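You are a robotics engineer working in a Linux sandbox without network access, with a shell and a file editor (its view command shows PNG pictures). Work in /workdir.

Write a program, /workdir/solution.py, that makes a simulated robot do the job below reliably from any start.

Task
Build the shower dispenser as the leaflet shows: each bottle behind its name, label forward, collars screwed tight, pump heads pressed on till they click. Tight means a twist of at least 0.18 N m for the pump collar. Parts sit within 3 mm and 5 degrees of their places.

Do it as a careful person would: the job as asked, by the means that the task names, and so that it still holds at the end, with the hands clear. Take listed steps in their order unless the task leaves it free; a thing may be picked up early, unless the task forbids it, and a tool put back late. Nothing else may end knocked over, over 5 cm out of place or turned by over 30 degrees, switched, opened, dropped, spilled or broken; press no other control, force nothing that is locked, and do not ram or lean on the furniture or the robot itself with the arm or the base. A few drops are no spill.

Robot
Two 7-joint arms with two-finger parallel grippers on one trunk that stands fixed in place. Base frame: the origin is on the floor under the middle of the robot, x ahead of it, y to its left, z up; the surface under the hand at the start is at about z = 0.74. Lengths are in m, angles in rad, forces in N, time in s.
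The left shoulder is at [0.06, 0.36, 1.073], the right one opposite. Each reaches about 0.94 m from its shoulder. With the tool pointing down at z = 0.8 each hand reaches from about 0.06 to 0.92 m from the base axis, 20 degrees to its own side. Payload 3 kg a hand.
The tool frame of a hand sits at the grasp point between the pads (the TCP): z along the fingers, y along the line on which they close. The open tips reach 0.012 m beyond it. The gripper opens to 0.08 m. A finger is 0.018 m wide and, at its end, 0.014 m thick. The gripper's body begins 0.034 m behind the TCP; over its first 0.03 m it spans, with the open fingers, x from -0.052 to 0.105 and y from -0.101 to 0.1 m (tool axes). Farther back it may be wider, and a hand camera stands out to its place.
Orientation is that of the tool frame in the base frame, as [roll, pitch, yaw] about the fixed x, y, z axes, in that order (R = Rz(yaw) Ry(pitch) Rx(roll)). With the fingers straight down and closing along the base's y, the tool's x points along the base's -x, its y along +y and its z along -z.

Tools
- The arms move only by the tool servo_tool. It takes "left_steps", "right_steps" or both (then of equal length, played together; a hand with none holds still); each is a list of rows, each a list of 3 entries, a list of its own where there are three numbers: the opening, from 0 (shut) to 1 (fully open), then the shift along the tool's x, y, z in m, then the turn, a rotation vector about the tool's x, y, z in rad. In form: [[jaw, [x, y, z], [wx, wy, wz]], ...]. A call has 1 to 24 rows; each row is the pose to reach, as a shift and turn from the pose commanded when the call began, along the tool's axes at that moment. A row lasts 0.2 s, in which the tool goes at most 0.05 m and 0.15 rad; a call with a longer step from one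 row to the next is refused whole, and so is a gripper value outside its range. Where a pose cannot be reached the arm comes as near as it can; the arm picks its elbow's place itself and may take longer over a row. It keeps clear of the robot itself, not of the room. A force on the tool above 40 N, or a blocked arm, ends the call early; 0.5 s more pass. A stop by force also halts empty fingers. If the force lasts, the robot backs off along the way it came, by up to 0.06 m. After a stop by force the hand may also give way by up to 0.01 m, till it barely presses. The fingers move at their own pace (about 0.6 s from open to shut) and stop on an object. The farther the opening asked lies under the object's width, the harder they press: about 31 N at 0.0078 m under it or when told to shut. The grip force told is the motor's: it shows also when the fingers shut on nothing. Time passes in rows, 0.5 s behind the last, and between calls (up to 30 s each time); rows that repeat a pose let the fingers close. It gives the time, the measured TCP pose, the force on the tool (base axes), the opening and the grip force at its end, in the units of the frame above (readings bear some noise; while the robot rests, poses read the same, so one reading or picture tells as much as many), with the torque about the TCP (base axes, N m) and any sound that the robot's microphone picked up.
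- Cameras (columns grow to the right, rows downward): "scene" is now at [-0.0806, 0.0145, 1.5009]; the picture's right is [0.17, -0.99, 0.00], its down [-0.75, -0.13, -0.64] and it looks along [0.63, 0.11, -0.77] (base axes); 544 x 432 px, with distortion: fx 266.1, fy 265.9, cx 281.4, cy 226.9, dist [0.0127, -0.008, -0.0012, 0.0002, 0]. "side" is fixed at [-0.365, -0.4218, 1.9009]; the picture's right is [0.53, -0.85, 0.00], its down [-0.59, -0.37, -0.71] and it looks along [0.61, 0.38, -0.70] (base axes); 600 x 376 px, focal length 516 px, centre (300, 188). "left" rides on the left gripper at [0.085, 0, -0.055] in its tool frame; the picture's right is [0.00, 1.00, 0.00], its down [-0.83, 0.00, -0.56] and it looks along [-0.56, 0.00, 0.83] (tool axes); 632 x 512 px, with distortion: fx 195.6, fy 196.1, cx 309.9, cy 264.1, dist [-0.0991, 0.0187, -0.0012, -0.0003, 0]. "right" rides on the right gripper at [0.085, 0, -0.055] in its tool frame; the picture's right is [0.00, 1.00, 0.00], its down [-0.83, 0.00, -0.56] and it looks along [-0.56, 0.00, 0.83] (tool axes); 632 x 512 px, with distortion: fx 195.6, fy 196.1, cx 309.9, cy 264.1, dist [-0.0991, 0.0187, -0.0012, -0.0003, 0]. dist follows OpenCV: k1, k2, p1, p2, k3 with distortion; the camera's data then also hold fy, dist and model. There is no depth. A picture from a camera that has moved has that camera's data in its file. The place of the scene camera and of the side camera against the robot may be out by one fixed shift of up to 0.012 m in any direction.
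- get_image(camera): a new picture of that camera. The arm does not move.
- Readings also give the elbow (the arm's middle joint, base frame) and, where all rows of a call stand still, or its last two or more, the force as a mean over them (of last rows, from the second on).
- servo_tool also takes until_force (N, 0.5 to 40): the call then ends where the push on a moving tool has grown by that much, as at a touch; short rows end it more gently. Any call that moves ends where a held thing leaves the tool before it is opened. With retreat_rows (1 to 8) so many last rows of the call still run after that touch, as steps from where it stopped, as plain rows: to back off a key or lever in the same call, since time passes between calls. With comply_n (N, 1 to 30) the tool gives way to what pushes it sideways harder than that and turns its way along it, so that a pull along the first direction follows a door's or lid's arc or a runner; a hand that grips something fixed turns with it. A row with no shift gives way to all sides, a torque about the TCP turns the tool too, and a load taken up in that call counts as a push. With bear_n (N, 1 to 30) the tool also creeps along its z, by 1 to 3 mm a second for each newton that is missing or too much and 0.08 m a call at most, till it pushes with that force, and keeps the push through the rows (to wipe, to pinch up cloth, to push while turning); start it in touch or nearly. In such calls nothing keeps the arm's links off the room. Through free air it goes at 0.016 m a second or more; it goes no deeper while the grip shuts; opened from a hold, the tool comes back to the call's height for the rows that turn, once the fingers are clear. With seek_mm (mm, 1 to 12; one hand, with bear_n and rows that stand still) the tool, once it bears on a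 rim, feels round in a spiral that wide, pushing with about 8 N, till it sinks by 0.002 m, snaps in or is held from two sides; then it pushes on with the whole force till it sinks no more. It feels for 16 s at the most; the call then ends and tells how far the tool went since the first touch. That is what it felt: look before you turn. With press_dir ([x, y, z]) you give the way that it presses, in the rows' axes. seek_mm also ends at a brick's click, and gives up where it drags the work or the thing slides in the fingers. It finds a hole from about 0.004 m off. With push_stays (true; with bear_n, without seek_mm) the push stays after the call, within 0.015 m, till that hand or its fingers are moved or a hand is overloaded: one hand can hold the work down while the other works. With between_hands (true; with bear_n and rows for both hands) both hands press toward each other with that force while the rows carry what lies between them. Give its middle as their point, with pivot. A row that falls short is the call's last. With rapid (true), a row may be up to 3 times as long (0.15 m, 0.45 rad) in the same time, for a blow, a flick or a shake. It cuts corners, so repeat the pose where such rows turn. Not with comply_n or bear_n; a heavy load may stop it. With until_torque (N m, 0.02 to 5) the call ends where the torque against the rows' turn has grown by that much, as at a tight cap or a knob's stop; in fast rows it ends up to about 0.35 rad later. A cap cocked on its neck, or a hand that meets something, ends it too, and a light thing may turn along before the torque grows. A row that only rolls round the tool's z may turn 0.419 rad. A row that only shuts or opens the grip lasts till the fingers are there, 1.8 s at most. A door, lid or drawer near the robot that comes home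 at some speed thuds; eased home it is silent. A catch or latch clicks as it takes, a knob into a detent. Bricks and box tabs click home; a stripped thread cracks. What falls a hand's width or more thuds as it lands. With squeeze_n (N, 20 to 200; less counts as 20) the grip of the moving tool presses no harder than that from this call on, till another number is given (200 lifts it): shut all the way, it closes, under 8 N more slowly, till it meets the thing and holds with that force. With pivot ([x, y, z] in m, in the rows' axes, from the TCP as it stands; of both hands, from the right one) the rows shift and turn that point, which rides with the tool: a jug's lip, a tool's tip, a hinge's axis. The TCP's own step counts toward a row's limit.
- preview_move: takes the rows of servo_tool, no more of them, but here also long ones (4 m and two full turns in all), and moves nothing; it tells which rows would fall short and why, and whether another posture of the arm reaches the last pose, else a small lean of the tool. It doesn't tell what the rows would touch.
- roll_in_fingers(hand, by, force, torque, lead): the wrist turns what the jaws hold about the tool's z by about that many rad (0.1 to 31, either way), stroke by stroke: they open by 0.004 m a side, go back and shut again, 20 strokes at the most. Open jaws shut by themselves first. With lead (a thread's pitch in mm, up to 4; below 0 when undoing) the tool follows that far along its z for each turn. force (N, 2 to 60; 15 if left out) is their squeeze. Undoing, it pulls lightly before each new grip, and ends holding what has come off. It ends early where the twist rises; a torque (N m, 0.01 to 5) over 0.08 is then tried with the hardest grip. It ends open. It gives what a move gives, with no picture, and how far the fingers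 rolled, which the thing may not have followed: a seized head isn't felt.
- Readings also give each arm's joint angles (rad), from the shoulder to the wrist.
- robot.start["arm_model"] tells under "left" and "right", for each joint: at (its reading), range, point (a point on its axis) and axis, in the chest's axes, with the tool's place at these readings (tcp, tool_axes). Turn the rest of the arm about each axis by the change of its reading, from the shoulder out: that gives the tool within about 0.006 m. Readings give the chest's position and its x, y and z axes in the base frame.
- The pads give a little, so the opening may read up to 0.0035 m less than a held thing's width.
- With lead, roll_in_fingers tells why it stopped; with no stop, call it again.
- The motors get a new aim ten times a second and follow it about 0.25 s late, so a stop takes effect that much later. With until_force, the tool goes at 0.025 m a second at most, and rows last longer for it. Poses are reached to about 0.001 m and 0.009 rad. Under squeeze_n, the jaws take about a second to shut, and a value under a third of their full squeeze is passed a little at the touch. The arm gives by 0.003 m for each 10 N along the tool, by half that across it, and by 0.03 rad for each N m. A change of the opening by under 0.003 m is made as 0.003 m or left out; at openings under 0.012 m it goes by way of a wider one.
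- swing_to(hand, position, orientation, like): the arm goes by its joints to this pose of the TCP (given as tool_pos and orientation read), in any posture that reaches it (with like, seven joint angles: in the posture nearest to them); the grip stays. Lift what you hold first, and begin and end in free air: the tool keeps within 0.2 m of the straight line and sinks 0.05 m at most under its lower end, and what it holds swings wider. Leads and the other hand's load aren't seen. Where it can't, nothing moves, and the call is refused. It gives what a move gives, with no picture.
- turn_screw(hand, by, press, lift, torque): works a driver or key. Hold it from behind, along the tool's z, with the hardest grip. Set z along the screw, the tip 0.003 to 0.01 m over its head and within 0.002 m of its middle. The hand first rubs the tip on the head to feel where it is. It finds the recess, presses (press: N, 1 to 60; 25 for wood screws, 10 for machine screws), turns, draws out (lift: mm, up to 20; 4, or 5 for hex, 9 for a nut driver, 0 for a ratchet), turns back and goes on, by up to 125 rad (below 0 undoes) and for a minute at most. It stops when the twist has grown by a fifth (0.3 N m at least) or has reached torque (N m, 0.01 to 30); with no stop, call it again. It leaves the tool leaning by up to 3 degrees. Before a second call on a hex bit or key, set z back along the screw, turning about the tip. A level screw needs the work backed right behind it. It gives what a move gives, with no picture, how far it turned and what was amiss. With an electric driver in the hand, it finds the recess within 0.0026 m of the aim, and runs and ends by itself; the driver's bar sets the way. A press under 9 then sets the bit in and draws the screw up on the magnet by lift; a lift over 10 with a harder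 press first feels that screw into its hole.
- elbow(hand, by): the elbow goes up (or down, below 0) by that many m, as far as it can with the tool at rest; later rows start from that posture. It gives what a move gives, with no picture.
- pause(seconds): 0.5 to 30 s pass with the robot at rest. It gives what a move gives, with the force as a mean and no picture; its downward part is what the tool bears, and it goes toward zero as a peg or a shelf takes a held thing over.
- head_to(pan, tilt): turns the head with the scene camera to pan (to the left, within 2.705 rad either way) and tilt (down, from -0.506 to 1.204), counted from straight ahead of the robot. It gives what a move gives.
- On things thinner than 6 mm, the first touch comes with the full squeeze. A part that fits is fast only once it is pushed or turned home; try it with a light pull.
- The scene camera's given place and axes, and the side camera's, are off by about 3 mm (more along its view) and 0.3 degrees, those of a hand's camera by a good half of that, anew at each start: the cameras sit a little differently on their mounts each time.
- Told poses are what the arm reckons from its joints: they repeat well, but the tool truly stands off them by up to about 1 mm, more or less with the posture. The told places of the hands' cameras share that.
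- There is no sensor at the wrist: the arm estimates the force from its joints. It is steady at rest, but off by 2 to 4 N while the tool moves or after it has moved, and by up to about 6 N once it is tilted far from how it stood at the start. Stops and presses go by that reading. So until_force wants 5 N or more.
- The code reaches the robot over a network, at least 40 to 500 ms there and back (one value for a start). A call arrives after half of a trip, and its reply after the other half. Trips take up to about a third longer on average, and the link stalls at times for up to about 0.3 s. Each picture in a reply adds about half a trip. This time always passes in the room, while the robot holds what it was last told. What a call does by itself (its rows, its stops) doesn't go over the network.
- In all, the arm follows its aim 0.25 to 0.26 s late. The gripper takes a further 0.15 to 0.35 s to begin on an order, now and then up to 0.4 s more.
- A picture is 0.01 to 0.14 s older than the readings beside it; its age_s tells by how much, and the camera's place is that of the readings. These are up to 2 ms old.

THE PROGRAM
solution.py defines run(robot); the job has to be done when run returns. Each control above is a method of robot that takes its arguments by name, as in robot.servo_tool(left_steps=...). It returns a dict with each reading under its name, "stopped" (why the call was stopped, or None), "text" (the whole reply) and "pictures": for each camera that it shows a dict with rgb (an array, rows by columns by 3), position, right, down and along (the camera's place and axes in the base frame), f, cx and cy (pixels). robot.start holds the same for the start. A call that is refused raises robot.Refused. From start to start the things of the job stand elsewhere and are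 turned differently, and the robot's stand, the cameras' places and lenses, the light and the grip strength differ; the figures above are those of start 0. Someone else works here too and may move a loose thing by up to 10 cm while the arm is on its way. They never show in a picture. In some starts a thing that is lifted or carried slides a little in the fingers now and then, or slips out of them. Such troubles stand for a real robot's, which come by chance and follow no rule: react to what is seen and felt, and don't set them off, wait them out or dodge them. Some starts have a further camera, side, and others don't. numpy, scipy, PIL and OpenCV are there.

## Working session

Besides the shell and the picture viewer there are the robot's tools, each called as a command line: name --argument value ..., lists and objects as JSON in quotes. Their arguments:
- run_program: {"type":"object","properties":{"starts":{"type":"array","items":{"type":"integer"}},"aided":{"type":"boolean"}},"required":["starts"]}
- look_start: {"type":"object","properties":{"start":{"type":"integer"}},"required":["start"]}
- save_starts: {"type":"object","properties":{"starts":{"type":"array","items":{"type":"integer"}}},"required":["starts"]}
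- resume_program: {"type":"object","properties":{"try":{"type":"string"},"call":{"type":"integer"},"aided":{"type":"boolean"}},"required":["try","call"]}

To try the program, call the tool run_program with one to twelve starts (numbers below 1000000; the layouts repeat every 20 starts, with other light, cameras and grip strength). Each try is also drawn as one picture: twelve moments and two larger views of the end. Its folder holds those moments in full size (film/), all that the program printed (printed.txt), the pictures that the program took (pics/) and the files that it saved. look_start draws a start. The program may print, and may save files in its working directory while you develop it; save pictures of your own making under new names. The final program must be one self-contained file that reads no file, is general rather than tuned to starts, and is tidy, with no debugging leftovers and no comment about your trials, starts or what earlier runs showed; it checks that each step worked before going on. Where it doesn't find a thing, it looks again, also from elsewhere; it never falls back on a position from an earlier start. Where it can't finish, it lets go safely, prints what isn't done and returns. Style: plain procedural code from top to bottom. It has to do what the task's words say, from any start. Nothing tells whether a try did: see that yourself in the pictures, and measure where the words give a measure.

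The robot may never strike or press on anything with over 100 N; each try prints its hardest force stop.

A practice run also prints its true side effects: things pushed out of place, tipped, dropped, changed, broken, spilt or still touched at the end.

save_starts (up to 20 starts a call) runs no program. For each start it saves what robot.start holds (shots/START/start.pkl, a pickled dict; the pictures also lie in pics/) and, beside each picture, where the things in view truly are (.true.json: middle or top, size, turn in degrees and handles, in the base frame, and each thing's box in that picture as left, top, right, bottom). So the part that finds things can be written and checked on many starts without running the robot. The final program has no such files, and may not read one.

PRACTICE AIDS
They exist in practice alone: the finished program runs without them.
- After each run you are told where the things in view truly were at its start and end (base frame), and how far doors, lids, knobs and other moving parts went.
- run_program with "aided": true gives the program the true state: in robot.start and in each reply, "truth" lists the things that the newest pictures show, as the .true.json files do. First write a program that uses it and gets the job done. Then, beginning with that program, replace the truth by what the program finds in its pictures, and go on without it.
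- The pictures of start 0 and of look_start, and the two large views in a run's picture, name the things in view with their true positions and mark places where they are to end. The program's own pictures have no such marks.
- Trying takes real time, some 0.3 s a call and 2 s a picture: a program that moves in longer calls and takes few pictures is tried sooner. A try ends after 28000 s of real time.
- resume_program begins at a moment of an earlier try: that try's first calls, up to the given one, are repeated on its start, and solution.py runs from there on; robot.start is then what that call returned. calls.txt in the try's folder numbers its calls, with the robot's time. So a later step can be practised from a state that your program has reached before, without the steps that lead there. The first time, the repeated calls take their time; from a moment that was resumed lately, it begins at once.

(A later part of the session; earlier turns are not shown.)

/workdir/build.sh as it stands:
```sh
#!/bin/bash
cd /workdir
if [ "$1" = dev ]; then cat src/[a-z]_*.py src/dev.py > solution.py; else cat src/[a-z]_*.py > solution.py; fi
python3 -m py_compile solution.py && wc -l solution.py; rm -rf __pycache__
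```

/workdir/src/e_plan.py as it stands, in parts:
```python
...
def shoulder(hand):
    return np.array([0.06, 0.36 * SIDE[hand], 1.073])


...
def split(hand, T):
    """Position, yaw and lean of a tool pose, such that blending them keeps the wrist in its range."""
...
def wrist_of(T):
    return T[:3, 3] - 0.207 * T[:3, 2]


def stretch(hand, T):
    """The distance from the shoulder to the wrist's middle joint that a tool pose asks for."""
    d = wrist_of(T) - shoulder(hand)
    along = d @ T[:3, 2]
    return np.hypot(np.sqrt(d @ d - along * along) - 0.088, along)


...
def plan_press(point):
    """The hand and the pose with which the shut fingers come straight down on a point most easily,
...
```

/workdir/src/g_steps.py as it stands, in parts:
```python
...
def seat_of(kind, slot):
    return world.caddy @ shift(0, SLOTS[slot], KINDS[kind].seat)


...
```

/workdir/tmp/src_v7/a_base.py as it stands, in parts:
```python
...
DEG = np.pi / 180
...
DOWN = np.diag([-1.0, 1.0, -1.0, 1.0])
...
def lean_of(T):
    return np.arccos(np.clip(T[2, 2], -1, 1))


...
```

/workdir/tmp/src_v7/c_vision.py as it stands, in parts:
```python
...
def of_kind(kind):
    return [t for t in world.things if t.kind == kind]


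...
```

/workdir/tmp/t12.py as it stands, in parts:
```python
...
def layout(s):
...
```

```bash
cd /workdir && ./build.sh dev && time python3 tmp/t12.py 2>&1 | tail -40
```

```text
1896 solution.py
0 [0.56 0.1 ] l1 l0 l0 r2 | r0 r0 r1 | r3t5/r125 r3/r200 r2/r125 | r2/r r3/r r4/r 8s
1 [0.61 0.15] l0 l0 l0 r2 | r2t10 r1 r2 | r4t5/l120 r4t5/r200 r4/r120 | r3t10/l r3/r r4/r 18s
2 [0.76 0.05] l2t10 l1t5 l0 l3 | r3t25 r2t15 r2t10 | r4t20/l120 r6t10/l200 r2t10/r120 | r4t25/l r3t15/l r2t5/r 25s
3 [0.71 0.  ] l1t5 l0 l0 l3 | r1t5 r0 r0 | r2/r125 r3t5/r200 r2t10/r120 | r2/l r1/r r1/r 10s
4 [0.76 0.  ] l2t15 l1t5 l1 l3t5 | r2t15 r1t10 r1t5 | r3t15/l125 r3t5/r200 r2t10/r125 | r3t15/l r2t5/r r1/r 12s
5 [0.61 0.05] l1 l1 l0 r2 | r0 r0 r0 | r3t5/r120 r3t10/r200 r5t10/r125 | r1/r r1/r r1/r 19s
6 [0.61 0.05] l2 l0 l1 r2 | r0 r0 r0 | r3t10/r120 r3t5/r200 r2t10/r125 | r1/r r1/r r3/r 8s
7 [0.66 0.  ] l1 l0 l0 l3 | r0 r0 r0 | r1/r120 r3t5/r200 r2t10/r120 | r1/r r1/r r2/r 9s
8 [0.66 0.  ] l2 l0 l0 l3 | r0 r0 r0 | r1/r120 r3t5/r200 r2t10/r120 | r1/r r1/r r2/r 9s
9 [ 0.56 -0.05] l2 l0 l0 l2 | r0 r0 r0 | r2t10/r125 r3/r200 r1/r120 | r1/r r2/r r2/r 8s
10 [0.66 0.15] l0 l1 l0 l3 | r3t20 r2t10 r2 | r6t15/l125 r3t5/l200 r5t5/r125 | r6t20/l r5t5/l r5/r 23s
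11 [0.66 0.1 ] l1 l0 l0 r2 | r1t10 r0 r1 | r4t10/l125 r3/r200 r1/r125 | r3t10/l r1/r r2/r 10s
12 [0.61 0.05] l0 l0 l0 r2 | r0 r0 r0 | r1/r120 r5t5/r200 r2t10/r125 | r1/r r2/r r1/r 16s
13 [0.71 0.05] l1 l0 l0 r3 | r2t10 r1t5 r0 | r2t10/l120 r3t5/r200 r2t10/r125 | r3t10/l r1/r r2/r 10s
14 [0.61 0.05] l0 l0 l2 r2 | r0 r0 r0 | r1/r120 r6t5/r200 r1/r125 | r1/r r2/r r2/r 20s
15 [0.66 0.05] l0 l0 l0 r2 | r0 r0 r0 | r1/r125 r2/r200 r4t20/r120 | r1/r r1/r r1/r 14s
16 [0.71 0.1 ] l1 l0 l0 l3 | r3t20 r1t10 r1 | r5t20/l125 r3t5/l200 r10t25a/r120 | r5t20/l r3t10/l r2/r 30s
17 [0.61 0.  ] l0 l0 l0 l2 | r0 r0 r0 | r1/r125 r3/r200 r1/r125 | r1/r r2/r r1/r 16s
18 [ 0.61 -0.05] l2 l0 l0 l2 | r0 r0 r0 | r1/r120 r3t5/r200 r2t10/r120 | r1/r r1/r r2/r 9s
19 [0.61 0.15] l1 l0 l0 r2 | r2t10 r1 r2 | r6t5/l120 r8t5a/r200 r4t10/r120 | r3t10/l r3/r r4/r 30s
real	5m5.578s
user	5m5.179s
sys	0m0.055s
```

```bash
cd /workdir/tmp && cat > t60.py <<'EOF'
from t12 import *
for s in (2,4,10,16,3,13):
    layout(s)
    # build all
    for i,t in enumerate(of_kind('bottle')): t.pose=seat_of('bottle',i); t.slot=i
    of_kind('bar')[0].pose=seat_of('bar',1)
    for k in ('pump','collar','head'):
        for i,t in enumerate(of_kind(k)): t.pose=seat_of(k,i); t.slot=i
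    for dx in (0,0.005,0.01,0.02,0.03):
        out=[]
        for i in range(3):
            p=seat_of('head',i)[:3,3]+[dx,0,0.034]
            try:
                h,T=plan_press(p)
                toward=(wrist_of(T)-T[:3,3])[:2]@(shoulder(h)-T[:3,3])[:2]
                out.append('%s lean %.0f toward %+.3f yaw %.0f stretch %.3f'%(h[0],lean_of(T@DOWN)/DEG,toward,split(h,T)[3]/DEG,stretch(h,T)))
            except Trouble as e: out.append('NONE')
        print(s,dx,out)
EOF
python3 t60.py; cd /workdir; grep -n "TROUBLE\|RELAY\|LOSE\|INSTALLED\|END" runs/048_start355/log.txt | tail -30
```

```text
2 0 ['r lean 0 toward +0.000 yaw 70 stretch 0.694', 'l lean 0 toward +0.000 yaw -70 stretch 0.680', 'l lean 0 toward +0.000 yaw -70 stretch 0.656']
2 0.005 ['r lean 0 toward +0.000 yaw 70 stretch 0.698', 'l lean 0 toward +0.000 yaw -70 stretch 0.685', 'l lean 0 toward +0.000 yaw -70 stretch 0.660']
2 0.01 ['r lean 2 toward +0.006 yaw 70 stretch 0.695', 'l lean 0 toward +0.000 yaw -70 stretch 0.690', 'l lean 0 toward +0.000 yaw -70 stretch 0.665']
2 0.02 ['r lean 5 toward +0.014 yaw 70 stretch 0.694', 'l lean 0 toward +0.000 yaw -70 stretch 0.699', 'l lean 0 toward +0.000 yaw -70 stretch 0.675']
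2 0.03 ['r lean 5 toward +0.015 yaw 70 stretch 0.703', 'l lean 2 toward +0.006 yaw -70 stretch 0.700', 'l lean 0 toward +0.000 yaw -70 stretch 0.684']
4 0 ['r lean 0 toward +0.000 yaw 70 stretch 0.673', 'l lean 0 toward +0.000 yaw -70 stretch 0.702', 'l lean 0 toward +0.000 yaw -70 stretch 0.673']
4 0.005 ['r lean 0 toward +0.000 yaw 70 stretch 0.678', 'l lean 2 toward +0.006 yaw -70 stretch 0.699', 'l lean 0 toward +0.000 yaw -70 stretch 0.678']
4 0.01 ['r lean 0 toward +0.000 yaw 70 stretch 0.683', 'l lean 5 toward +0.014 yaw -70 stretch 0.692', 'l lean 0 toward +0.000 yaw -70 stretch 0.683']
4 0.02 ['r lean 0 toward +0.000 yaw 70 stretch 0.692', 'l lean 5 toward +0.015 yaw -70 stretch 0.701', 'l lean 0 toward +0.000 yaw -70 stretch 0.692']
4 0.03 ['r lean 0 toward +0.000 yaw 70 stretch 0.701', 'l lean 10 toward +0.029 yaw -70 stretch 0.693', 'l lean 0 toward +0.000 yaw -70 stretch 0.701']
10 0 ['l lean 0 toward +0.000 yaw -70 stretch 0.577', 'l lean 0 toward +0.000 yaw -70 stretch 0.551', 'l lean 0 toward +0.000 yaw -70 stretch 0.532']
10 0.005 ['l lean 0 toward +0.000 yaw -70 stretch 0.581', 'l lean 0 toward +0.000 yaw -70 stretch 0.556', 'l lean 0 toward +0.000 yaw -70 stretch 0.537']
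10 0.01 ['l lean 0 toward +0.000 yaw -70 stretch 0.586', 'l lean 0 toward +0.000 yaw -70 stretch 0.561', 'l lean 0 toward +0.000 yaw -70 stretch 0.542']
10 0.02 ['l lean 0 toward +0.000 yaw -70 stretch 0.595', 'l lean 0 toward +0.000 yaw -70 stretch 0.570', 'l lean 0 toward +0.000 yaw -70 stretch 0.552']
10 0.03 ['l lean 0 toward +0.000 yaw -70 stretch 0.604', 'l lean 0 toward +0.000 yaw -70 stretch 0.580', 'l lean 0 toward +0.000 yaw -70 stretch 0.561']
16 0 ['l lean 0 toward +0.000 yaw -70 stretch 0.643', 'l lean 0 toward +0.000 yaw -70 stretch 0.615', 'l lean 0 toward +0.000 yaw -70 stretch 0.593']
16 0.005 ['l lean 0 toward +0.000 yaw -70 stretch 0.648', 'l lean 0 toward +0.000 yaw -70 stretch 0.620', 'l lean 0 toward +0.000 yaw -70 stretch 0.598']
16 0.01 ['l lean 0 toward +0.000 yaw -70 stretch 0.652', 'l lean 0 toward +0.000 yaw -70 stretch 0.625', 'l lean 0 toward +0.000 yaw -70 stretch 0.603']
16 0.02 ['l lean 0 toward +0.000 yaw -70 stretch 0.661', 'l lean 0 toward +0.000 yaw -70 stretch 0.634', 'l lean 0 toward +0.000 yaw -70 stretch 0.612']
16 0.03 ['l lean 0 toward +0.000 yaw -70 stretch 0.670', 'l lean 0 toward +0.000 yaw -70 stretch 0.643', 'l lean 0 toward +0.000 yaw -70 stretch 0.622']
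3 0 ['r lean 0 toward +0.000 yaw 70 stretch 0.628', 'l lean 0 toward +0.000 yaw -70 stretch 0.658', 'l lean 0 toward +0.000 yaw -70 stretch 0.628']
3 0.005 ['r lean 0 toward +0.000 yaw 70 stretch 0.632', 'l lean 0 toward +0.000 yaw -70 stretch 0.662', 'l lean 0 toward +0.000 yaw -70 stretch 0.632']
3 0.01 ['r lean 0 toward +0.000 yaw 70 stretch 0.637', 'l lean 0 toward +0.000 yaw -70 stretch 0.667', 'l lean 0 toward +0.000 yaw -70 stretch 0.637']
3 0.02 ['r lean 0 toward +0.000 yaw 70 stretch 0.646', 'l lean 0 toward +0.000 yaw -70 stretch 0.676', 'l lean 0 toward +0.000 yaw -70 stretch 0.646']
3 0.03 ['r lean 0 toward +0.000 yaw 70 stretch 0.655', 'l lean 0 toward +0.000 yaw -70 stretch 0.684', 'l lean 0 toward +0.000 yaw -70 stretch 0.655']
13 0 ['l lean 0 toward +0.000 yaw -70 stretch 0.667', 'l lean 0 toward +0.000 yaw -70 stretch 0.635', 'l lean 0 toward +0.000 yaw -70 stretch 0.609']
13 0.005 ['l lean 0 toward +0.000 yaw -70 stretch 0.671', 'l lean 0 toward +0.000 yaw -70 stretch 0.640', 'l lean 0 toward +0.000 yaw -70 stretch 0.614']
13 0.01 ['l lean 0 toward +0.000 yaw -70 stretch 0.676', 'l lean 0 toward +0.000 yaw -70 stretch 0.644', 'l lean 0 toward +0.000 yaw -70 stretch 0.618']
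13 0.02 ['l lean 0 toward +0.000 yaw -70 stretch 0.684', 'l lean 0 toward +0.000 yaw -70 stretch 0.653', 'l lean 0 toward +0.000 yaw -70 stretch 0.628']
13 0.03 ['r lean 0 toward +0.000 yaw 70 stretch 0.676', 'l lean 0 toward +0.000 yaw -70 stretch 0.662', 'l lean 0 toward +0.000 yaw -70 stretch 0.637']
139: 429 #264  LOSE collar
149: 473 #286  TROUBLE INJECTED drop
150: 475 #287  LOSE collar
166: 529 #321  INSTALLED collar (0.3 0.1 120.3 y10 l0.0) err [-1.1  0.3 -0.4] y-100 true tilt 0 cpu 76
179: 615 #362  RELAY (-60.0 -250.0 14.3 y-179 l180.0)
187: 674 #384  LOSE collar
192: 683 #391  RELAY (-106.2 243.0 17.0 y-10 l90.0)
195: 723 #398  LOSE collar
196: 723 #398  TROUBLE a part has been moved
201: 742 #411  RELAY (-60.0 -250.0 14.3 y176 l180.0)
209: 804 #434  LOSE collar
214: 812 #441  RELAY (-60.0 -250.0 14.3 y-148 l180.0)
222: 870 #462  LOSE collar
227: 879 #469  RELAY (-146.4 -106.2 17.0 y-150 l90.0)
230: 916 #474  LOSE collar
231: 916 #474  TROUBLE a part has been moved
236: 937 #486  RELAY (-60.0 -250.0 14.3 y-168 l180.0)
244: 994 #507  LOSE collar
249:1003 #514  RELAY (-60.0 -250.0 14.3 y-164 l180.0)
257:1061 #535  LOSE collar
262:1070 #542  RELAY (-60.0 -300.0 14.3 y-161 l180.0)
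270:1128 #563  LOSE collar
275:1136 #570  RELAY (-60.0 -250.0 14.3 y-131 l180.0)
284:1198 #594  LOSE collar
289:1207 #601  RELAY (-60.0 -300.0 14.3 y-150 l180.0)
297:1266 #622  LOSE collar
302:1274 #629  RELAY (-60.0 -250.0 14.3 y-108 l180.0)
305:1310 #633  TROUBLE the collar is not quite where it was
308:1317 #638  RELAY (-60.0 -300.0 14.3 y-130 l180.0)
339:1317 #638  END cpu 3058
```

```bash
cd /workdir && ./build.sh && awk 'length>120{print FILENAME": "FNR}' solution.py; python3 - <<'EOF'
import ast,re,collections
src=open('/workdir/solution.py').read(); t=ast.parse(src)
names=collections.Counter(n.id for n in ast.walk(t) if isinstance(n,ast.Name) and isinstance(n.ctx,ast.Load))
for n in t.body:
    if isinstance(n,ast.FunctionDef) and not names[n.name]: print('unused fn',n.name)
    if isinstance(n,ast.Assign):
        for x in ast.walk(n.targets[0]):
            if isinstance(x,ast.Name) and not names[x.id]: print('unused',x.id)
    if isinstance(n,(ast.Import,ast.ImportFrom)):
        for a in n.names:
            if not names[a.asname or a.name]: print('unused import',a.name)
import builtins,symtable
st=symtable.symtable(src,'s','exec'); top={s.get_name() for s in st.get_symbols() if s.is_assigned() or s.is_imported()}
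def walk(tb):
    for s in tb.get_symbols():
        if s.is_global() and s.is_referenced() and s.get_name() not in top and not hasattr(builtins,s.get_name()): print('undefined',tb.get_name(),s.get_name())
    for c in tb.get_children(): walk(c)
walk(st)
EOF
cp solution.py tmp/solution_clean_049.py; rm -rf tmp/src_v8; cp -r src tmp/src_v8
```

```text
1760 solution.py
unused fn run
```

run_program --starts '[1030,1031,1032,1033,1034,1035,1036,1037,1038,1039,1042,1044]'

```text
start 1030: the program ran to its end; ended at 896 s after 555 calls; force stops 0; side effects: none; picture: runs/049_start1030/film.png
truly, at the start (base frame, m): locking bar middle [0.52, 0.15, 0.764], turned -90.0 degrees; square shampoo bottle middle [0.62, 0.4, 0.81], turned -90.0 degrees; dispenser pump middle [0.72, -0.03, 0.808], turned -90.0 degrees; square conditioner bottle middle [0.731, 0.328, 0.81], turned 77.0 degrees; dispenser pump middle [0.72, -0.09, 0.808], turned -90.0 degrees; square shower gel bottle middle [0.72, 0.44, 0.81], turned -90.0 degrees; dispenser pump middle [0.72, -0.15, 0.808], turned -90.0 degrees; pump collar middle [0.63, -0.025, 0.759], turned -90.0 degrees; pump head middle [0.536, -0.025, 0.761], turned -90.0 degrees; pump collar middle [0.63, -0.091, 0.759], turned -90.0 degrees; pump head middle [0.565, -0.108, 0.761], turned 97.0 degrees; pump collar middle [0.641, -0.172, 0.759], turned -120.0 degrees; pump head middle [0.54, -0.167, 0.761], turned -94.0 degrees; letter box lock of flat 5 middle [0.662, -0.46, 1.115], turned to 0.0 degrees (shut 0.0, open 90.0); letter box door of flat 6 middle [0.492, -0.446, 1.132], turned to 0.0 degrees (shut 0.0, open 88.0); letter flap of flat 8 middle [0.492, -0.446, 1.04], turned to -0.0 degrees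 (shut 0.0, open 80.0)
truly, at the end (base frame, m): locking bar middle [0.66, 0.15, 0.858], turned -90.0 degrees; square shampoo bottle middle [0.66, 0.218, 0.817], turned -89.0 degrees; dispenser pump middle [0.661, 0.218, 0.851], turned -38.0 degrees; square conditioner bottle middle [0.661, 0.15, 0.817], turned -90.0 degrees; dispenser pump middle [0.661, 0.15, 0.851], turned -13.0 degrees; square shower gel bottle middle [0.661, 0.083, 0.817], turned -90.0 degrees; dispenser pump middle [0.661, 0.083, 0.851], turned -21.0 degrees; pump collar middle [0.66, 0.218, 0.873], turned -79.0 degrees; pump head middle [0.652, 0.218, 0.904], turned -90.0 degrees; pump collar middle [0.661, 0.15, 0.873], turned -45.0 degrees; pump head middle [0.652, 0.083, 0.904], turned -91.0 degrees; pump collar middle [0.661, 0.083, 0.873], turned -78.0 degrees; pump head middle [0.652, 0.151, 0.904], turned -91.0 degrees; letter flap of flat 8 middle [0.492, -0.446, 1.04], turned to -0.0 degrees (shut 0.0, open 80.0); letter box door of flat 8 middle [0.492, -0.446, 1.007], turned to 0.0 degrees (shut 0.0, open 88.0); letter box door of flat 6 middle [0.492, -0.446, 1.132], turned to 0.0 degrees (shut 0.0, open 88.0)
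truly, parts that move: letter box lock of flat 5 turns from 0 (shut) to 90 (open) degrees: 0 at the start, 0 to 0 on the way, 0 at the end; letter box door of flat 6 turns from 0 (shut) to 88 (open) degrees: 0 at the start, 0 to 0 on the way, 0 at the end; letter flap of flat 8 turns from 0 (shut) to 80 (open) degrees: -0 at the start, -0 to -0 on the way, -0 at the end; letter box lock of flat 7 turns from 0 (shut) to 90 (open) degrees: 0 at the start, 0 to 0 on the way, 0 at the end; letter flap of flat 7 turns from 0 (shut) to 80 (open) degrees: -0 at the start, -0 to -0 on the way, -0 at the end; letter box door of flat 8 turns from 0 (shut) to 88 (open) degrees: 0 at the start, 0 to 0 on the way, 0 at the end; letter box door of flat 7 turns from 0 (shut) to 88 (open) degrees: 0 at the start, 0 to 0 on the way, 0 at the end
The dispenser is built.

start 1031: the program ran to its end; ended at 935 s after 594 calls; force stops 0; side effects: none; picture: runs/049_start1031/film.png
truly, at the start (base frame, m): locking bar middle [0.52, 0.1, 0.764], turned -90.0 degrees; square shampoo bottle middle [0.624, 0.316, 0.81], turned -69.0 degrees; dispenser pump middle [0.72, -0.08, 0.808], turned -90.0 degrees; square conditioner bottle middle [0.701, 0.282, 0.81], turned -113.0 degrees; dispenser pump middle [0.72, -0.14, 0.808], turned -90.0 degrees; square shower gel bottle middle [0.706, 0.368, 0.81], turned -146.0 degrees; dispenser pump middle [0.72, -0.2, 0.808], turned -90.0 degrees; pump collar middle [0.63, -0.075, 0.759], turned -90.0 degrees; pump head middle [0.536, -0.075, 0.761], turned -90.0 degrees; pump collar middle [0.63, -0.141, 0.759], turned -90.0 degrees; pump head middle [0.536, -0.141, 0.761], turned -90.0 degrees; pump collar middle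 [0.63, -0.207, 0.759], turned -90.0 degrees; pump head middle [0.536, -0.207, 0.761], turned -90.0 degrees; letter flap of flat 8 middle [0.492, -0.496, 1.04], turned to -0.0 degrees (shut 0.0, open 80.0); letter box lock of flat 5 middle [0.662, -0.51, 1.115], turned to 0.0 degrees (shut 0.0, open 90.0); letter box door of flat 6 middle [0.492, -0.496, 1.132], turned to 0.0 degrees (shut 0.0, open 88.0)
truly, at the end (base frame, m): locking bar middle [0.66, 0.1, 0.858], turned -90.0 degrees; square shampoo bottle middle [0.661, 0.168, 0.817], turned -90.0 degrees; dispenser pump middle [0.661, 0.168, 0.851], turned -88.0 degrees; square conditioner bottle middle [0.661, 0.101, 0.817], turned -90.0 degrees; dispenser pump middle [0.661, 0.101, 0.851], turned -90.0 degrees; square shower gel bottle middle [0.661, 0.033, 0.817], turned -91.0 degrees; dispenser pump middle [0.661, 0.033, 0.851], turned -36.0 degrees; pump collar middle [0.661, 0.168, 0.873], turned -88.0 degrees; pump head middle [0.652, 0.101, 0.904], turned -90.0 degrees; pump collar middle [0.661, 0.033, 0.873], turned -80.0 degrees; pump head middle [0.652, 0.169, 0.904], turned -91.0 degrees; pump collar middle [0.661, 0.101, 0.873], turned -100.0 degrees; pump head middle [0.652, 0.033, 0.904], turned -91.0 degrees; letter flap of flat 8 middle [0.492, -0.496, 1.04], turned to -0.0 degrees (shut 0.0, open 80.0); letter box door of flat 8 middle [0.492, -0.496, 1.007], turned to 0.0 degrees (shut 0.0, open 88.0); letter box door of flat 6 middle [0.492, -0.496, 1.132], turned to 0.0 degrees (shut 0.0, open 88.0)
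truly, parts that move: letter flap of flat 8 turns from 0 (shut) to 80 (open) degrees: -0 at the start, -0 to -0 on the way, -0 at the end; letter box lock of flat 5 turns from 0 (shut) to 90 (open) degrees: 0 at the start, 0 to 0 on the way, 0 at the end; letter box door of flat 6 turns from 0 (shut) to 88 (open) degrees: 0 at the start, 0 to 0 on the way, 0 at the end; letter box door of flat 7 turns from 0 (shut) to 88 (open) degrees: 0 at the start, 0 to 0 on the way, 0 at the end; letter flap of flat 7 turns from 0 (shut) to 80 (open) degrees: -0 at the start, -0 to -0 on the way, -0 at the end; letter box door of flat 8 turns from 0 (shut) to 88 (open) degrees: 0 at the start, 0 to 0 on the way, 0 at the end; letter flap of flat 6 turns from 0 (shut) to 80 (open) degrees: -0 at the start, -0 to -0 on the way, -0 at the end; letter box door of flat 5 turns from 0 (shut) to 88 (open) degrees: 0 at the start, 0 to 0 on the way, 0 at the end
The dispenser is built.

start 1032: the program ran to its end; ended at 856 s after 479 calls; force stops 0; side effects: none; picture: runs/049_start1032/film.png
truly, at the start (base frame, m): locking bar middle [0.47, 0.05, 0.764], turned -90.0 degrees; square shampoo bottle middle [0.57, 0.3, 0.81], turned -90.0 degrees; dispenser pump middle [0.67, -0.13, 0.808], turned -90.0 degrees; square conditioner bottle middle [0.67, 0.23, 0.81], turned -90.0 degrees; dispenser pump middle [0.67, -0.19, 0.808], turned -90.0 degrees; square shower gel bottle middle [0.67, 0.34, 0.81], turned -90.0 degrees; dispenser pump middle [0.67, -0.25, 0.808], turned -90.0 degrees; pump collar middle [0.58, -0.125, 0.759], turned -90.0 degrees; pump head middle [0.486, -0.125, 0.761], turned -90.0 degrees; pump collar middle [0.593, -0.185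, 0.759], turned -156.0 degrees; pump head middle [0.498, -0.171, 0.761], turned -124.0 degrees; pump collar middle [0.58, -0.257, 0.759], turned -90.0 degrees; pump head middle [0.486, -0.257, 0.761], turned -90.0 degrees; dispenser caddy middle [0.61, 0.05, 0.817], turned -90.0 degrees; letter flap of flat 8 middle [0.442, -0.546, 1.04], turned to -0.0 degrees (shut 0.0, open 80.0); letter box door of flat 8 middle [0.442, -0.546, 1.007], turned to 0.0 degrees (shut 0.0, open 88.0)
truly, at the end (base frame, m): locking bar middle [0.611, 0.05, 0.858], turned -90.0 degrees; square shampoo bottle middle [0.611, 0.119, 0.817], turned -90.0 degrees; dispenser pump middle [0.612, 0.119, 0.851], turned -90.0 degrees; square conditioner bottle middle [0.611, 0.051, 0.817], turned -90.0 degrees; dispenser pump middle [0.611, 0.05, 0.851], turned -89.0 degrees; square shower gel bottle middle [0.611, -0.017, 0.817], turned -90.0 degrees; dispenser pump middle [0.611, -0.018, 0.851], turned -90.0 degrees; pump collar middle [0.611, -0.017, 0.873], turned -87.0 degrees; pump head middle [0.602, -0.018, 0.904], turned -90.0 degrees; pump collar middle [0.611, 0.051, 0.873], turned -167.0 degrees; pump head middle [0.602, 0.05, 0.904], turned -90.0 degrees; pump collar middle [0.611, 0.119, 0.873], turned -67.0 degrees; pump head middle [0.603, 0.119, 0.904], turned -90.0 degrees; letter flap of flat 8 middle [0.442, -0.546, 1.04], turned to -0.0 degrees (shut 0.0, open 80.0); letter box door of flat 8 middle [0.442, -0.546, 1.007], turned to 0.0 degrees (shut 0.0, open 88.0); letter box door of flat 6 middle [0.442, -0.546, 1.132], turned to 0.0 degrees (shut 0.0, open 88.0)
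truly, parts that move: letter flap of flat 8 turns from 0 (shut) to 80 (open) degrees: -0 at the start, -0 to -0 on the way, -0 at the end; letter box door of flat 8 turns from 0 (shut) to 88 (open) degrees: 0 at the start, 0 to 0 on the way, 0 at the end; letter box door of flat 6 turns from 0 (shut) to 88 (open) degrees: 0 at the start, 0 to 0 on the way, 0 at the end; letter box lock of flat 7 turns from 0 (shut) to 90 (open) degrees: 0 at the start, 0 to 0 on the way, 0 at the end; letter flap of flat 7 turns from 0 (shut) to 80 (open) degrees: -0 at the start, -0 to -0 on the way, -0 at the end; letter box door of flat 7 turns from 0 (shut) to 88 (open) degrees: 0 at the start, 0 to 0 on the way, 0 at the end
The dispenser is built.

start 1033: the program ran to its end; ended at 1097 s after 554 calls; force stops 0; side effects: none; picture: runs/049_start1033/film.png
truly, at the start (base frame, m): locking bar middle [0.57, 0.05, 0.764], turned -90.0 degrees; square shampoo bottle middle [0.67, 0.3, 0.81], turned -90.0 degrees; dispenser pump middle [0.77, -0.13, 0.808], turned -90.0 degrees; square conditioner bottle middle [0.77, 0.23, 0.81], turned -90.0 degrees; dispenser pump middle [0.77, -0.19, 0.808], turned -90.0 degrees; square shower gel bottle middle [0.758, 0.331, 0.81], turned 162.0 degrees; dispenser pump middle [0.77, -0.25, 0.808], turned -90.0 degrees; pump collar middle [0.68, -0.125, 0.759], turned -90.0 degrees; pump head middle [0.615, -0.102, 0.761], turned 139.0 degrees; pump collar middle [0.68, -0.191, 0.759], turned -90.0 degrees; pump head middle [0.586, -0.191, 0.761], turned -90.0 degrees; pump collar middle [0.693, -0.272, 0.759], turned -60.0 degrees; pump head middle [0.586, -0.257, 0.761], turned -90.0 degrees; letter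 flap of flat 8 middle [0.542, -0.546, 1.04], turned to -0.0 degrees (shut 0.0, open 80.0); letter box door of flat 6 middle [0.542, -0.546, 1.132], turned to 0.0 degrees (shut 0.0, open 88.0); letter box door of flat 8 middle [0.542, -0.546, 1.007], turned to 0.0 degrees (shut 0.0, open 88.0)
truly, at the end (base frame, m): locking bar middle [0.71, 0.05, 0.858], turned -90.0 degrees; square shampoo bottle middle [0.71, 0.118, 0.817], turned -92.0 degrees; dispenser pump middle [0.71, -0.017, 0.851], turned -101.0 degrees; square conditioner bottle middle [0.71, 0.05, 0.817], turned -92.0 degrees; dispenser pump middle [0.711, 0.118, 0.851], turned -79.0 degrees; square shower gel bottle middle [0.71, -0.017, 0.817], turned -90.0 degrees; dispenser pump middle [0.71, 0.05, 0.851], turned -92.0 degrees; pump collar middle [0.71, -0.017, 0.879], turned -73.0 degrees; pump head middle [0.615, -0.102, 0.761], turned 139.0 degrees; pump collar middle [0.71, 0.05, 0.873], turned -101.0 degrees; pump head middle [0.586, -0.191, 0.761], turned -90.0 degrees; pump collar middle [0.71, 0.118, 0.873], turned -56.0 degrees; pump head middle [0.586, -0.257, 0.761], turned -90.0 degrees; letter flap of flat 8 middle [0.542, -0.546, 1.04], turned to -0.0 degrees (shut 0.0, open 80.0); letter box door of flat 8 middle [0.542, -0.546, 1.007], turned to 0.0 degrees (shut 0.0, open 88.0); letter box door of flat 6 middle [0.542, -0.546, 1.132], turned to 0.0 degrees (shut 0.0, open 88.0)
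truly, parts that move: letter flap of flat 8 turns from 0 (shut) to 80 (open) degrees: -0 at the start, -0 to -0 on the way, -0 at the end; letter box door of flat 6 turns from 0 (shut) to 88 (open) degrees: 0 at the start, 0 to 0 on the way, 0 at the end; letter box door of flat 8 turns from 0 (shut) to 88 (open) degrees: 0 at the start, 0 to 0 on the way, 0 at the end; letter box lock of flat 7 turns from 0 (shut) to 90 (open) degrees: 0 at the start, 0 to 0 on the way, 0 at the end; letter flap of flat 7 turns from 0 (shut) to 80 (open) degrees: -0 at the start, -0 to -0 on the way, -0 at the end; letter box door of flat 7 turns from 0 (shut) to 88 (open) degrees: 0 at the start, 0 to 0 on the way, 0 at the end; letter box door of flat 5 turns from 0 (shut) to 88 (open) degrees: 0 at the start, 0 to 0 on the way, 0 at the end
Stopped: a collar is not to be found. Not done: collars, pump heads.

start 1034: the program ran to its end; ended at 952 s after 538 calls; force stops 0; side effects: none; picture: runs/049_start1034/film.png
truly, at the start (base frame, m): locking bar middle [0.47, 0.05, 0.764], turned -90.0 degrees; square shampoo bottle middle [0.56, 0.296, 0.81], turned 127.0 degrees; dispenser pump middle [0.67, -0.13, 0.808], turned -90.0 degrees; square conditioner bottle middle [0.67, 0.23, 0.81], turned -90.0 degrees; dispenser pump middle [0.67, -0.19, 0.808], turned -90.0 degrees; square shower gel bottle middle [0.67, 0.34, 0.81], turned -90.0 degrees; dispenser pump middle [0.67, -0.25, 0.808], turned -90.0 degrees; pump collar middle [0.575, -0.141, 0.759], turned 86.0 degrees; pump head middle [0.486, -0.125, 0.761], turned -90.0 degrees; pump collar middle [0.58, -0.191, 0.759], turned -90.0 degrees; pump head middle [0.515, -0.179, 0.761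], turned 103.0 degrees; pump collar middle [0.575, -0.264, 0.759], turned -173.0 degrees; pump head middle [0.486, -0.257, 0.761], turned -90.0 degrees; letter box lock of flat 7 middle [0.612, -0.56, 0.99], turned to 0.0 degrees (shut 0.0, open 90.0); letter box door of flat 8 middle [0.442, -0.546, 1.007], turned to 0.0 degrees (shut 0.0, open 88.0); letter flap of flat 8 middle [0.442, -0.546, 1.04], turned to -0.0 degrees (shut 0.0, open 80.0)
truly, at the end (base frame, m): locking bar middle [0.611, 0.05, 0.858], turned -90.0 degrees; square shampoo bottle middle [0.611, 0.119, 0.817], turned -90.0 degrees; dispenser pump middle [0.611, -0.017, 0.851], turned -90.0 degrees; square conditioner bottle middle [0.611, 0.051, 0.817], turned -90.0 degrees; dispenser pump middle [0.611, 0.119, 0.851], turned -94.0 degrees; square shower gel bottle middle [0.611, -0.017, 0.817], turned -90.0 degrees; dispenser pump middle [0.611, 0.051, 0.851], turned -89.0 degrees; pump collar middle [0.611, -0.017, 0.873], turned 77.0 degrees; pump head middle [0.602, 0.051, 0.904], turned -90.0 degrees; pump collar middle [0.611, 0.051, 0.873], turned -68.0 degrees; pump head middle [0.602, -0.016, 0.904], turned -92.0 degrees; pump collar middle [0.611, 0.119, 0.873], turned -160.0 degrees; pump head middle [0.603, 0.118, 0.904], turned -89.0 degrees; letter flap of flat 8 middle [0.442, -0.546, 1.04], turned to -0.0 degrees (shut 0.0, open 80.0); letter box door of flat 8 middle [0.442, -0.546, 1.007], turned to 0.0 degrees (shut 0.0, open 88.0); letter box door of flat 6 middle [0.442, -0.546, 1.132], turned to 0.0 degrees (shut 0.0, open 88.0)
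truly, parts that move: letter box lock of flat 7 turns from 0 (shut) to 90 (open) degrees: 0 at the start, 0 to 0 on the way, 0 at the end; letter box door of flat 8 turns from 0 (shut) to 88 (open) degrees: 0 at the start, 0 to 0 on the way, 0 at the end; letter flap of flat 8 turns from 0 (shut) to 80 (open) degrees: -0 at the start, -0 to -0 on the way, -0 at the end; letter box door of flat 6 turns from 0 (shut) to 88 (open) degrees: 0 at the start, 0 to 0 on the way, 0 at the end
The dispenser is built.

start 1035: the program ran to its end; ended at 938 s after 547 calls; force stops 0; side effects: none; picture: runs/049_start1035/film.png
truly, at the start (base frame, m): locking bar middle [0.52, 0.05, 0.764], turned -90.0 degrees; square shampoo bottle middle [0.62, 0.3, 0.81], turned -90.0 degrees; dispenser pump middle [0.72, -0.13, 0.808], turned -90.0 degrees; square conditioner bottle middle [0.72, 0.23, 0.81], turned -90.0 degrees; dispenser pump middle [0.72, -0.19, 0.808], turned -90.0 degrees; square shower gel bottle middle [0.72, 0.34, 0.81], turned -90.0 degrees; dispenser pump middle [0.72, -0.25, 0.808], turned -90.0 degrees; pump collar middle [0.643, -0.13, 0.759], turned 5.0 degrees; pump head middle [0.536, -0.125, 0.761], turned -90.0 degrees; pump collar middle [0.63, -0.191, 0.759], turned -90.0 degrees; pump head middle [0.536, -0.191, 0.761], turned -90.0 degrees; pump collar middle [0.63, -0.257, 0.759], turned -90.0 degrees; pump head middle [0.536, -0.257, 0.761], turned -90.0 degrees; letter box door of flat 6 middle [0.492, -0.546, 1.132], turned to 0.0 degrees (shut 0.0, open 88.0); letter flap of flat 8 middle [0.492, -0.546, 1.04], turned to -0.0 degrees (shut 0.0, open 80.0); letter flap of flat 6 middle [0.492, -0.546, 1.165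], turned to -0.0 degrees (shut 0.0, open 80.0)
truly, at the end (base frame, m): locking bar middle [0.66, 0.05, 0.858], turned -90.0 degrees; square shampoo bottle middle [0.661, 0.119, 0.817], turned -90.0 degrees; dispenser pump middle [0.66, -0.018, 0.851], turned -93.0 degrees; square conditioner bottle middle [0.661, 0.051, 0.817], turned -90.0 degrees; dispenser pump middle [0.661, 0.119, 0.851], turned -86.0 degrees; square shower gel bottle middle [0.66, -0.018, 0.817], turned -90.0 degrees; dispenser pump middle [0.661, 0.051, 0.851], turned -89.0 degrees; pump collar middle [0.661, 0.051, 0.873], turned -10.0 degrees; pump head middle [0.652, -0.018, 0.904], turned -90.0 degrees; pump collar middle [0.66, -0.018, 0.873], turned -88.0 degrees; pump head middle [0.652, 0.05, 0.904], turned -90.0 degrees; pump collar middle [0.661, 0.119, 0.873], turned -81.0 degrees; pump head middle [0.652, 0.119, 0.904], turned -90.0 degrees; letter flap of flat 8 middle [0.492, -0.546, 1.04], turned to -0.0 degrees (shut 0.0, open 80.0); letter box door of flat 8 middle [0.492, -0.546, 1.007], turned to 0.0 degrees (shut 0.0, open 88.0); letter box door of flat 6 middle [0.492, -0.546, 1.132], turned to 0.0 degrees (shut 0.0, open 88.0)
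truly, parts that move: letter box door of flat 6 turns from 0 (shut) to 88 (open) degrees: 0 at the start, 0 to 0 on the way, 0 at the end; letter flap of flat 8 turns from 0 (shut) to 80 (open) degrees: -0 at the start, -0 to -0 on the way, -0 at the end; letter flap of flat 6 turns from 0 (shut) to 80 (open) degrees: -0 at the start, -0 to -0 on the way, -0 at the end; letter flap of flat 7 turns from 0 (shut) to 80 (open) degrees: -0 at the start, -0 to -0 on the way, -0 at the end; letter box door of flat 8 turns from 0 (shut) to 88 (open) degrees: 0 at the start, 0 to 0 on the way, 0 at the end; letter box door of flat 7 turns from 0 (shut) to 88 (open) degrees: 0 at the start, 0 to 0 on the way, 0 at the end; letter box lock of flat 7 turns from 0 (shut) to 90 (open) degrees: 0 at the start, 0 to 0 on the way, 0 at the end
The dispenser is built.

start 1036: the program ran to its end; ended at 914 s after 550 calls; force stops 0; side effects: none; picture: runs/049_start1036/film.png
truly, at the start (base frame, m): locking bar middle [0.57, 0.1, 0.764], turned -90.0 degrees; square shampoo bottle middle [0.67, 0.35, 0.81], turned -90.0 degrees; dispenser pump middle [0.77, -0.08, 0.808], turned -90.0 degrees; square conditioner bottle middle [0.77, 0.28, 0.81], turned -90.0 degrees; dispenser pump middle [0.77, -0.14, 0.808], turned -90.0 degrees; square shower gel bottle middle [0.771, 0.375, 0.81], turned -144.0 degrees; dispenser pump middle [0.77, -0.2, 0.808], turned -90.0 degrees; pump collar middle [0.688, -0.057, 0.759], turned 66.0 degrees; pump head middle [0.592, -0.066, 0.761], turned 2.0 degrees; pump collar middle [0.68, -0.141, 0.759], turned -90.0 degrees; pump head middle [0.586, -0.141, 0.761], turned -90.0 degrees; pump collar middle [0.68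, -0.207, 0.759], turned -90.0 degrees; pump head middle [0.586, -0.207, 0.761], turned -90.0 degrees; letter box door of flat 8 middle [0.542, -0.496, 1.007], turned to 0.0 degrees (shut 0.0, open 88.0); letter flap of flat 8 middle [0.542, -0.496, 1.04], turned to -0.0 degrees (shut 0.0, open 80.0); letter box door of flat 6 middle [0.542, -0.496, 1.132], turned to 0.0 degrees (shut 0.0, open 88.0)
truly, at the end (base frame, m): locking bar middle [0.71, 0.1, 0.858], turned -90.0 degrees; square shampoo bottle middle [0.711, 0.169, 0.817], turned -90.0 degrees; dispenser pump middle [0.711, 0.169, 0.851], turned -89.0 degrees; square conditioner bottle middle [0.711, 0.1, 0.817], turned -90.0 degrees; dispenser pump middle [0.711, 0.1, 0.851], turned -90.0 degrees; square shower gel bottle middle [0.711, 0.033, 0.817], turned -90.0 degrees; dispenser pump middle [0.71, 0.033, 0.851], turned -39.0 degrees; pump collar middle [0.711, 0.033, 0.873], turned 65.0 degrees; pump head middle [0.702, 0.033, 0.904], turned -90.0 degrees; pump collar middle [0.711, 0.169, 0.873], turned -40.0 degrees; pump head middle [0.702, 0.169, 0.904], turned -89.0 degrees; pump collar middle [0.711, 0.1, 0.873], turned -48.0 degrees; pump head middle [0.702, 0.1, 0.904], turned -89.0 degrees; letter flap of flat 8 middle [0.542, -0.496, 1.04], turned to -0.0 degrees (shut 0.0, open 80.0); letter box door of flat 8 middle [0.542, -0.496, 1.007], turned to 0.0 degrees (shut 0.0, open 88.0); letter box door of flat 6 middle [0.542, -0.496, 1.132], turned to 0.0 degrees (shut 0.0, open 88.0)
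truly, parts that move: letter box door of flat 8 turns from 0 (shut) to 88 (open) degrees: 0 at the start, 0 to 0 on the way, 0 at the end; letter flap of flat 8 turns from 0 (shut) to 80 (open) degrees: -0 at the start, -0 to -0 on the way, -0 at the end; letter box door of flat 6 turns from 0 (shut) to 88 (open) degrees: 0 at the start, 0 to 0 on the way, 0 at the end; letter box door of flat 7 turns from 0 (shut) to 88 (open) degrees: 0 at the start, 0 to 0 on the way, 0 at the end
The dispenser is built.

start 1037: the program ran to its end; ended at 793 s after 502 calls; force stops 0; side effects: none; picture: runs/049_start1037/film.png
truly, at the start (base frame, m): locking bar middle [0.47, 0.0, 0.764], turned -90.0 degrees; square shampoo bottle middle [0.57, 0.25, 0.81], turned -90.0 degrees; dispenser pump middle [0.67, -0.18, 0.808], turned -90.0 degrees; square conditioner bottle middle [0.67, 0.18, 0.81], turned -90.0 degrees; dispenser pump middle [0.67, -0.24, 0.808], turned -90.0 degrees; square shower gel bottle middle [0.67, 0.29, 0.81], turned -90.0 degrees; dispenser pump middle [0.67, -0.3, 0.808], turned -90.0 degrees; pump collar middle [0.562, -0.191, 0.759], turned -87.0 degrees; pump head middle [0.486, -0.175, 0.761], turned -90.0 degrees; pump collar middle [0.58, -0.241, 0.759], turned -90.0 degrees; pump head middle [0.485, -0.243, 0.761], turned 19.0 degrees; pump collar middle [0.58, -0.307, 0.759], turned -90.0 degrees; pump head middle [0.486, -0.307, 0.761], turned -90.0 degrees; letter box door of flat 6 middle [0.442, -0.596, 1.132], turned to 0.0 degrees (shut 0.0, open 88.0); letter box lock of flat 5 middle [0.612, -0.61, 1.115], turned to 0.0 degrees (shut 0.0, open 90.0); letter flap of flat 8 middle [0.442, -0.596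, 1.04], turned to -0.0 degrees (shut 0.0, open 80.0)
truly, at the end (base frame, m): locking bar middle [0.611, 0.0, 0.858], turned -90.0 degrees; square shampoo bottle middle [0.611, 0.069, 0.817], turned -90.0 degrees; dispenser pump middle [0.61, -0.067, 0.851], turned -87.0 degrees; square conditioner bottle middle [0.611, 0.001, 0.817], turned -90.0 degrees; dispenser pump middle [0.61, 0.069, 0.851], turned -91.0 degrees; square shower gel bottle middle [0.611, -0.067, 0.817], turned -90.0 degrees; dispenser pump middle [0.611, 0.001, 0.851], turned -91.0 degrees; pump collar middle [0.611, -0.067, 0.873], turned -80.0 degrees; pump head middle [0.602, 0.069, 0.904], turned -90.0 degrees; pump collar middle [0.611, 0.001, 0.873], turned -87.0 degrees; pump head middle [0.602, 0.001, 0.904], turned -90.0 degrees; pump collar middle [0.611, 0.069, 0.873], turned -103.0 degrees; pump head middle [0.602, -0.067, 0.904], turned -90.0 degrees; letter flap of flat 8 middle [0.442, -0.596, 1.04], turned to -0.0 degrees (shut 0.0, open 80.0); letter box door of flat 8 middle [0.442, -0.596, 1.007], turned to 0.0 degrees (shut 0.0, open 88.0); letter box door of flat 6 middle [0.442, -0.596, 1.132], turned to 0.0 degrees (shut 0.0, open 88.0)
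truly, parts that move: letter box door of flat 6 turns from 0 (shut) to 88 (open) degrees: 0 at the start, 0 to 0 on the way, 0 at the end; letter box lock of flat 5 turns from 0 (shut) to 90 (open) degrees: 0 at the start, 0 to 0 on the way, 0 at the end; letter flap of flat 8 turns from 0 (shut) to 80 (open) degrees: -0 at the start, -0 to -0 on the way, -0 at the end; letter box lock of flat 7 turns from 0 (shut) to 90 (open) degrees: 0 at the start, 0 to 0 on the way, 0 at the end; letter flap of flat 7 turns from 0 (shut) to 80 (open) degrees: -0 at the start, -0 to -0 on the way, -0 at the end; letter box door of flat 8 turns from 0 (shut) to 88 (open) degrees: 0 at the start, 0 to 0 on the way, 0 at the end; letter box door of flat 7 turns from 0 (shut) to 88 (open) degrees: 0 at the start, 0 to 0 on the way, 0 at the end
The dispenser is built.

start 1038: the program ran to its end; ended at 815 s after 502 calls; force stops 0; side effects: none; picture: runs/049_start1038/film.png
truly, at the start (base frame, m): locking bar middle [0.47, -0.05, 0.764], turned -90.0 degrees; square shampoo bottle middle [0.57, 0.2, 0.81], turned -90.0 degrees; dispenser pump middle [0.67, -0.23, 0.808], turned -90.0 degrees; square conditioner bottle middle [0.67, 0.13, 0.81], turned -90.0 degrees; dispenser pump middle [0.67, -0.29, 0.808], turned -90.0 degrees; square shower gel bottle middle [0.686, 0.236, 0.81], turned -179.0 degrees; dispenser pump middle [0.67, -0.35, 0.808], turned -90.0 degrees; pump collar middle [0.58, -0.225, 0.759], turned -90.0 degrees; pump head middle [0.486, -0.225, 0.761], turned -90.0 degrees; pump collar middle [0.58, -0.291, 0.759], turned -90.0 degrees; pump head middle [0.486, -0.291, 0.761], turned -90.0 degrees; pump collar middle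 [0.576, -0.376, 0.759], turned 164.0 degrees; pump head middle [0.506, -0.362, 0.761], turned 164.0 degrees; letter box door of flat 8 middle [0.442, -0.646, 1.007], turned to 0.0 degrees (shut 0.0, open 88.0); letter flap of flat 8 middle [0.442, -0.646, 1.04], turned to -0.0 degrees (shut 0.0, open 80.0); letter box door of flat 6 middle [0.442, -0.646, 1.132], turned to 0.0 degrees (shut 0.0, open 88.0)
truly, at the end (base frame, m): locking bar middle [0.61, -0.05, 0.858], turned -90.0 degrees; square shampoo bottle middle [0.611, 0.019, 0.817], turned -90.0 degrees; dispenser pump middle [0.611, -0.118, 0.851], turned -91.0 degrees; square conditioner bottle middle [0.611, -0.049, 0.817], turned -90.0 degrees; dispenser pump middle [0.611, 0.019, 0.851], turned -92.0 degrees; square shower gel bottle middle [0.611, -0.118, 0.817], turned -90.0 degrees; dispenser pump middle [0.611, -0.049, 0.851], turned -90.0 degrees; pump collar middle [0.611, -0.118, 0.873], turned -88.0 degrees; pump head middle [0.603, -0.049, 0.904], turned -90.0 degrees; pump collar middle [0.611, -0.049, 0.873], turned -73.0 degrees; pump head middle [0.602, 0.019, 0.904], turned -90.0 degrees; pump collar middle [0.611, 0.019, 0.873], turned 151.0 degrees; pump head middle [0.602, -0.118, 0.904], turned -88.0 degrees; letter flap of flat 8 middle [0.442, -0.646, 1.04], turned to -0.0 degrees (shut 0.0, open 80.0); letter box door of flat 8 middle [0.442, -0.646, 1.007], turned to 0.0 degrees (shut 0.0, open 88.0); letter box door of flat 6 middle [0.442, -0.646, 1.132], turned to 0.0 degrees (shut 0.0, open 88.0)
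truly, parts that move: letter box door of flat 8 turns from 0 (shut) to 88 (open) degrees: 0 at the start, 0 to 0 on the way, 0 at the end; letter flap of flat 8 turns from 0 (shut) to 80 (open) degrees: -0 at the start, -0 to -0 on the way, -0 at the end; letter box door of flat 6 turns from 0 (shut) to 88 (open) degrees: 0 at the start, 0 to 0 on the way, 0 at the end; letter box door of flat 7 turns from 0 (shut) to 88 (open) degrees: 0 at the start, 0 to 0 on the way, 0 at the end; letter box lock of flat 8 turns from 0 (shut) to 90 (open) degrees: 0 at the start, 0 to 0 on the way, 0 at the end
The dispenser is built.

start 1039: the program ran to its end; ended at 896 s after 557 calls; force stops 0; side effects: none; picture: runs/049_start1039/film.png
truly, at the start (base frame, m): locking bar middle [0.47, 0.15, 0.764], turned -90.0 degrees; square shampoo bottle middle [0.57, 0.4, 0.81], turned -90.0 degrees; dispenser pump middle [0.67, -0.03, 0.808], turned -90.0 degrees; square conditioner bottle middle [0.67, 0.33, 0.81], turned -90.0 degrees; dispenser pump middle [0.67, -0.09, 0.808], turned -90.0 degrees; square shower gel bottle middle [0.657, 0.42, 0.81], turned 39.0 degrees; dispenser pump middle [0.67, -0.15, 0.808], turned -90.0 degrees; pump collar middle [0.586, -0.043, 0.759], turned -94.0 degrees; pump head middle [0.486, -0.025, 0.761], turned -90.0 degrees; pump collar middle [0.58, -0.091, 0.759], turned -90.0 degrees; pump head middle [0.486, -0.091, 0.761], turned -90.0 degrees; pump collar middle [0.58, -0.157, 0.759], turned -90.0 degrees; pump head middle [0.486, -0.157, 0.761], turned -90.0 degrees; dispenser caddy middle [0.61, 0.15, 0.817], turned -90.0 degrees; letter flap of flat 7 middle [0.712, -0.446, 1.04], turned to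 -0.0 degrees (shut 0.0, open 80.0); letter box door of flat 5 middle [0.712, -0.446, 1.132], turned to 0.0 degrees (shut 0.0, open 88.0)
truly, at the end (base frame, m): locking bar middle [0.61, 0.15, 0.858], turned -90.0 degrees; square shampoo bottle middle [0.611, 0.219, 0.817], turned -90.0 degrees; dispenser pump middle [0.612, 0.219, 0.851], turned -38.0 degrees; square conditioner bottle middle [0.611, 0.151, 0.817], turned -90.0 degrees; dispenser pump middle [0.611, 0.15, 0.851], turned -93.0 degrees; square shower gel bottle middle [0.61, 0.083, 0.817], turned -90.0 degrees; dispenser pump middle [0.61, 0.082, 0.851], turned -41.0 degrees; pump collar middle [0.61, 0.083, 0.873], turned -84.0 degrees; pump head middle [0.603, 0.219, 0.904], turned -89.0 degrees; pump collar middle [0.611, 0.151, 0.873], turned -89.0 degrees; pump head middle [0.602, 0.15, 0.904], turned -89.0 degrees; pump collar middle [0.611, 0.219, 0.873], turned -79.0 degrees; pump head middle [0.601, 0.082, 0.904], turned -90.0 degrees; letter flap of flat 8 middle [0.442, -0.446, 1.04], turned to -0.0 degrees (shut 0.0, open 80.0); letter box door of flat 8 middle [0.442, -0.446, 1.007], turned to 0.0 degrees (shut 0.0, open 88.0); letter box door of flat 6 middle [0.442, -0.446, 1.132], turned to 0.0 degrees (shut 0.0, open 88.0)
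truly, parts that move: letter flap of flat 7 turns from 0 (shut) to 80 (open) degrees: -0 at the start, -0 to -0 on the way, -0 at the end; letter box door of flat 5 turns from 0 (shut) to 88 (open) degrees: 0 at the start, 0 to 0 on the way, 0 at the end; letter box door of flat 7 turns from 0 (shut) to 88 (open) degrees: 0 at the start, 0 to 0 on the way, 0 at the end; letter box lock of flat 7 turns from 0 (shut) to 90 (open) degrees: 0 at the start, 0 to 0 on the way, 0 at the end; letter flap of flat 8 turns from 0 (shut) to 80 (open) degrees: -0 at the start, -0 to -0 on the way, -0 at the end; letter box door of flat 8 turns from 0 (shut) to 88 (open) degrees: 0 at the start, 0 to 0 on the way, 0 at the end; letter box door of flat 6 turns from 0 (shut) to 88 (open) degrees: 0 at the start, 0 to 0 on the way, 0 at the end
The dispenser is built.

start 1042: the program ran to its end; ended at 1702 s after 784 calls; force stops 0; side effects: none; picture: runs/049_start1042/film.png
truly, at the start (base frame, m): locking bar middle [0.62, 0.05, 0.764], turned -90.0 degrees; square shampoo bottle middle [0.72, 0.3, 0.81], turned -90.0 degrees; dispenser pump middle [0.82, -0.13, 0.808], turned -90.0 degrees; square conditioner bottle middle [0.82, 0.23, 0.81], turned -90.0 degrees; dispenser pump middle [0.82, -0.19, 0.808], turned -90.0 degrees; square shower gel bottle middle [0.832, 0.355, 0.81], turned 2.0 degrees; dispenser pump middle [0.82, -0.25, 0.808], turned -90.0 degrees; pump collar middle [0.73, -0.125, 0.759], turned -90.0 degrees; pump head middle [0.636, -0.125, 0.761], turned -90.0 degrees; pump collar middle [0.739, -0.184, 0.759], turned -84.0 degrees; pump head middle [0.636, -0.191, 0.761], turned -90.0 degrees; pump collar middle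 [0.739, -0.274, 0.759], turned -63.0 degrees; pump head middle [0.636, -0.257, 0.761], turned -90.0 degrees; letter box lock of flat 8 middle [0.492, -0.56, 0.99], turned to 0.0 degrees (shut 0.0, open 90.0); letter flap of flat 8 middle [0.592, -0.546, 1.04], turned to -0.0 degrees (shut 0.0, open 80.0); letter box door of flat 8 middle [0.592, -0.546, 1.007], turned to 0.0 degrees (shut 0.0, open 88.0)
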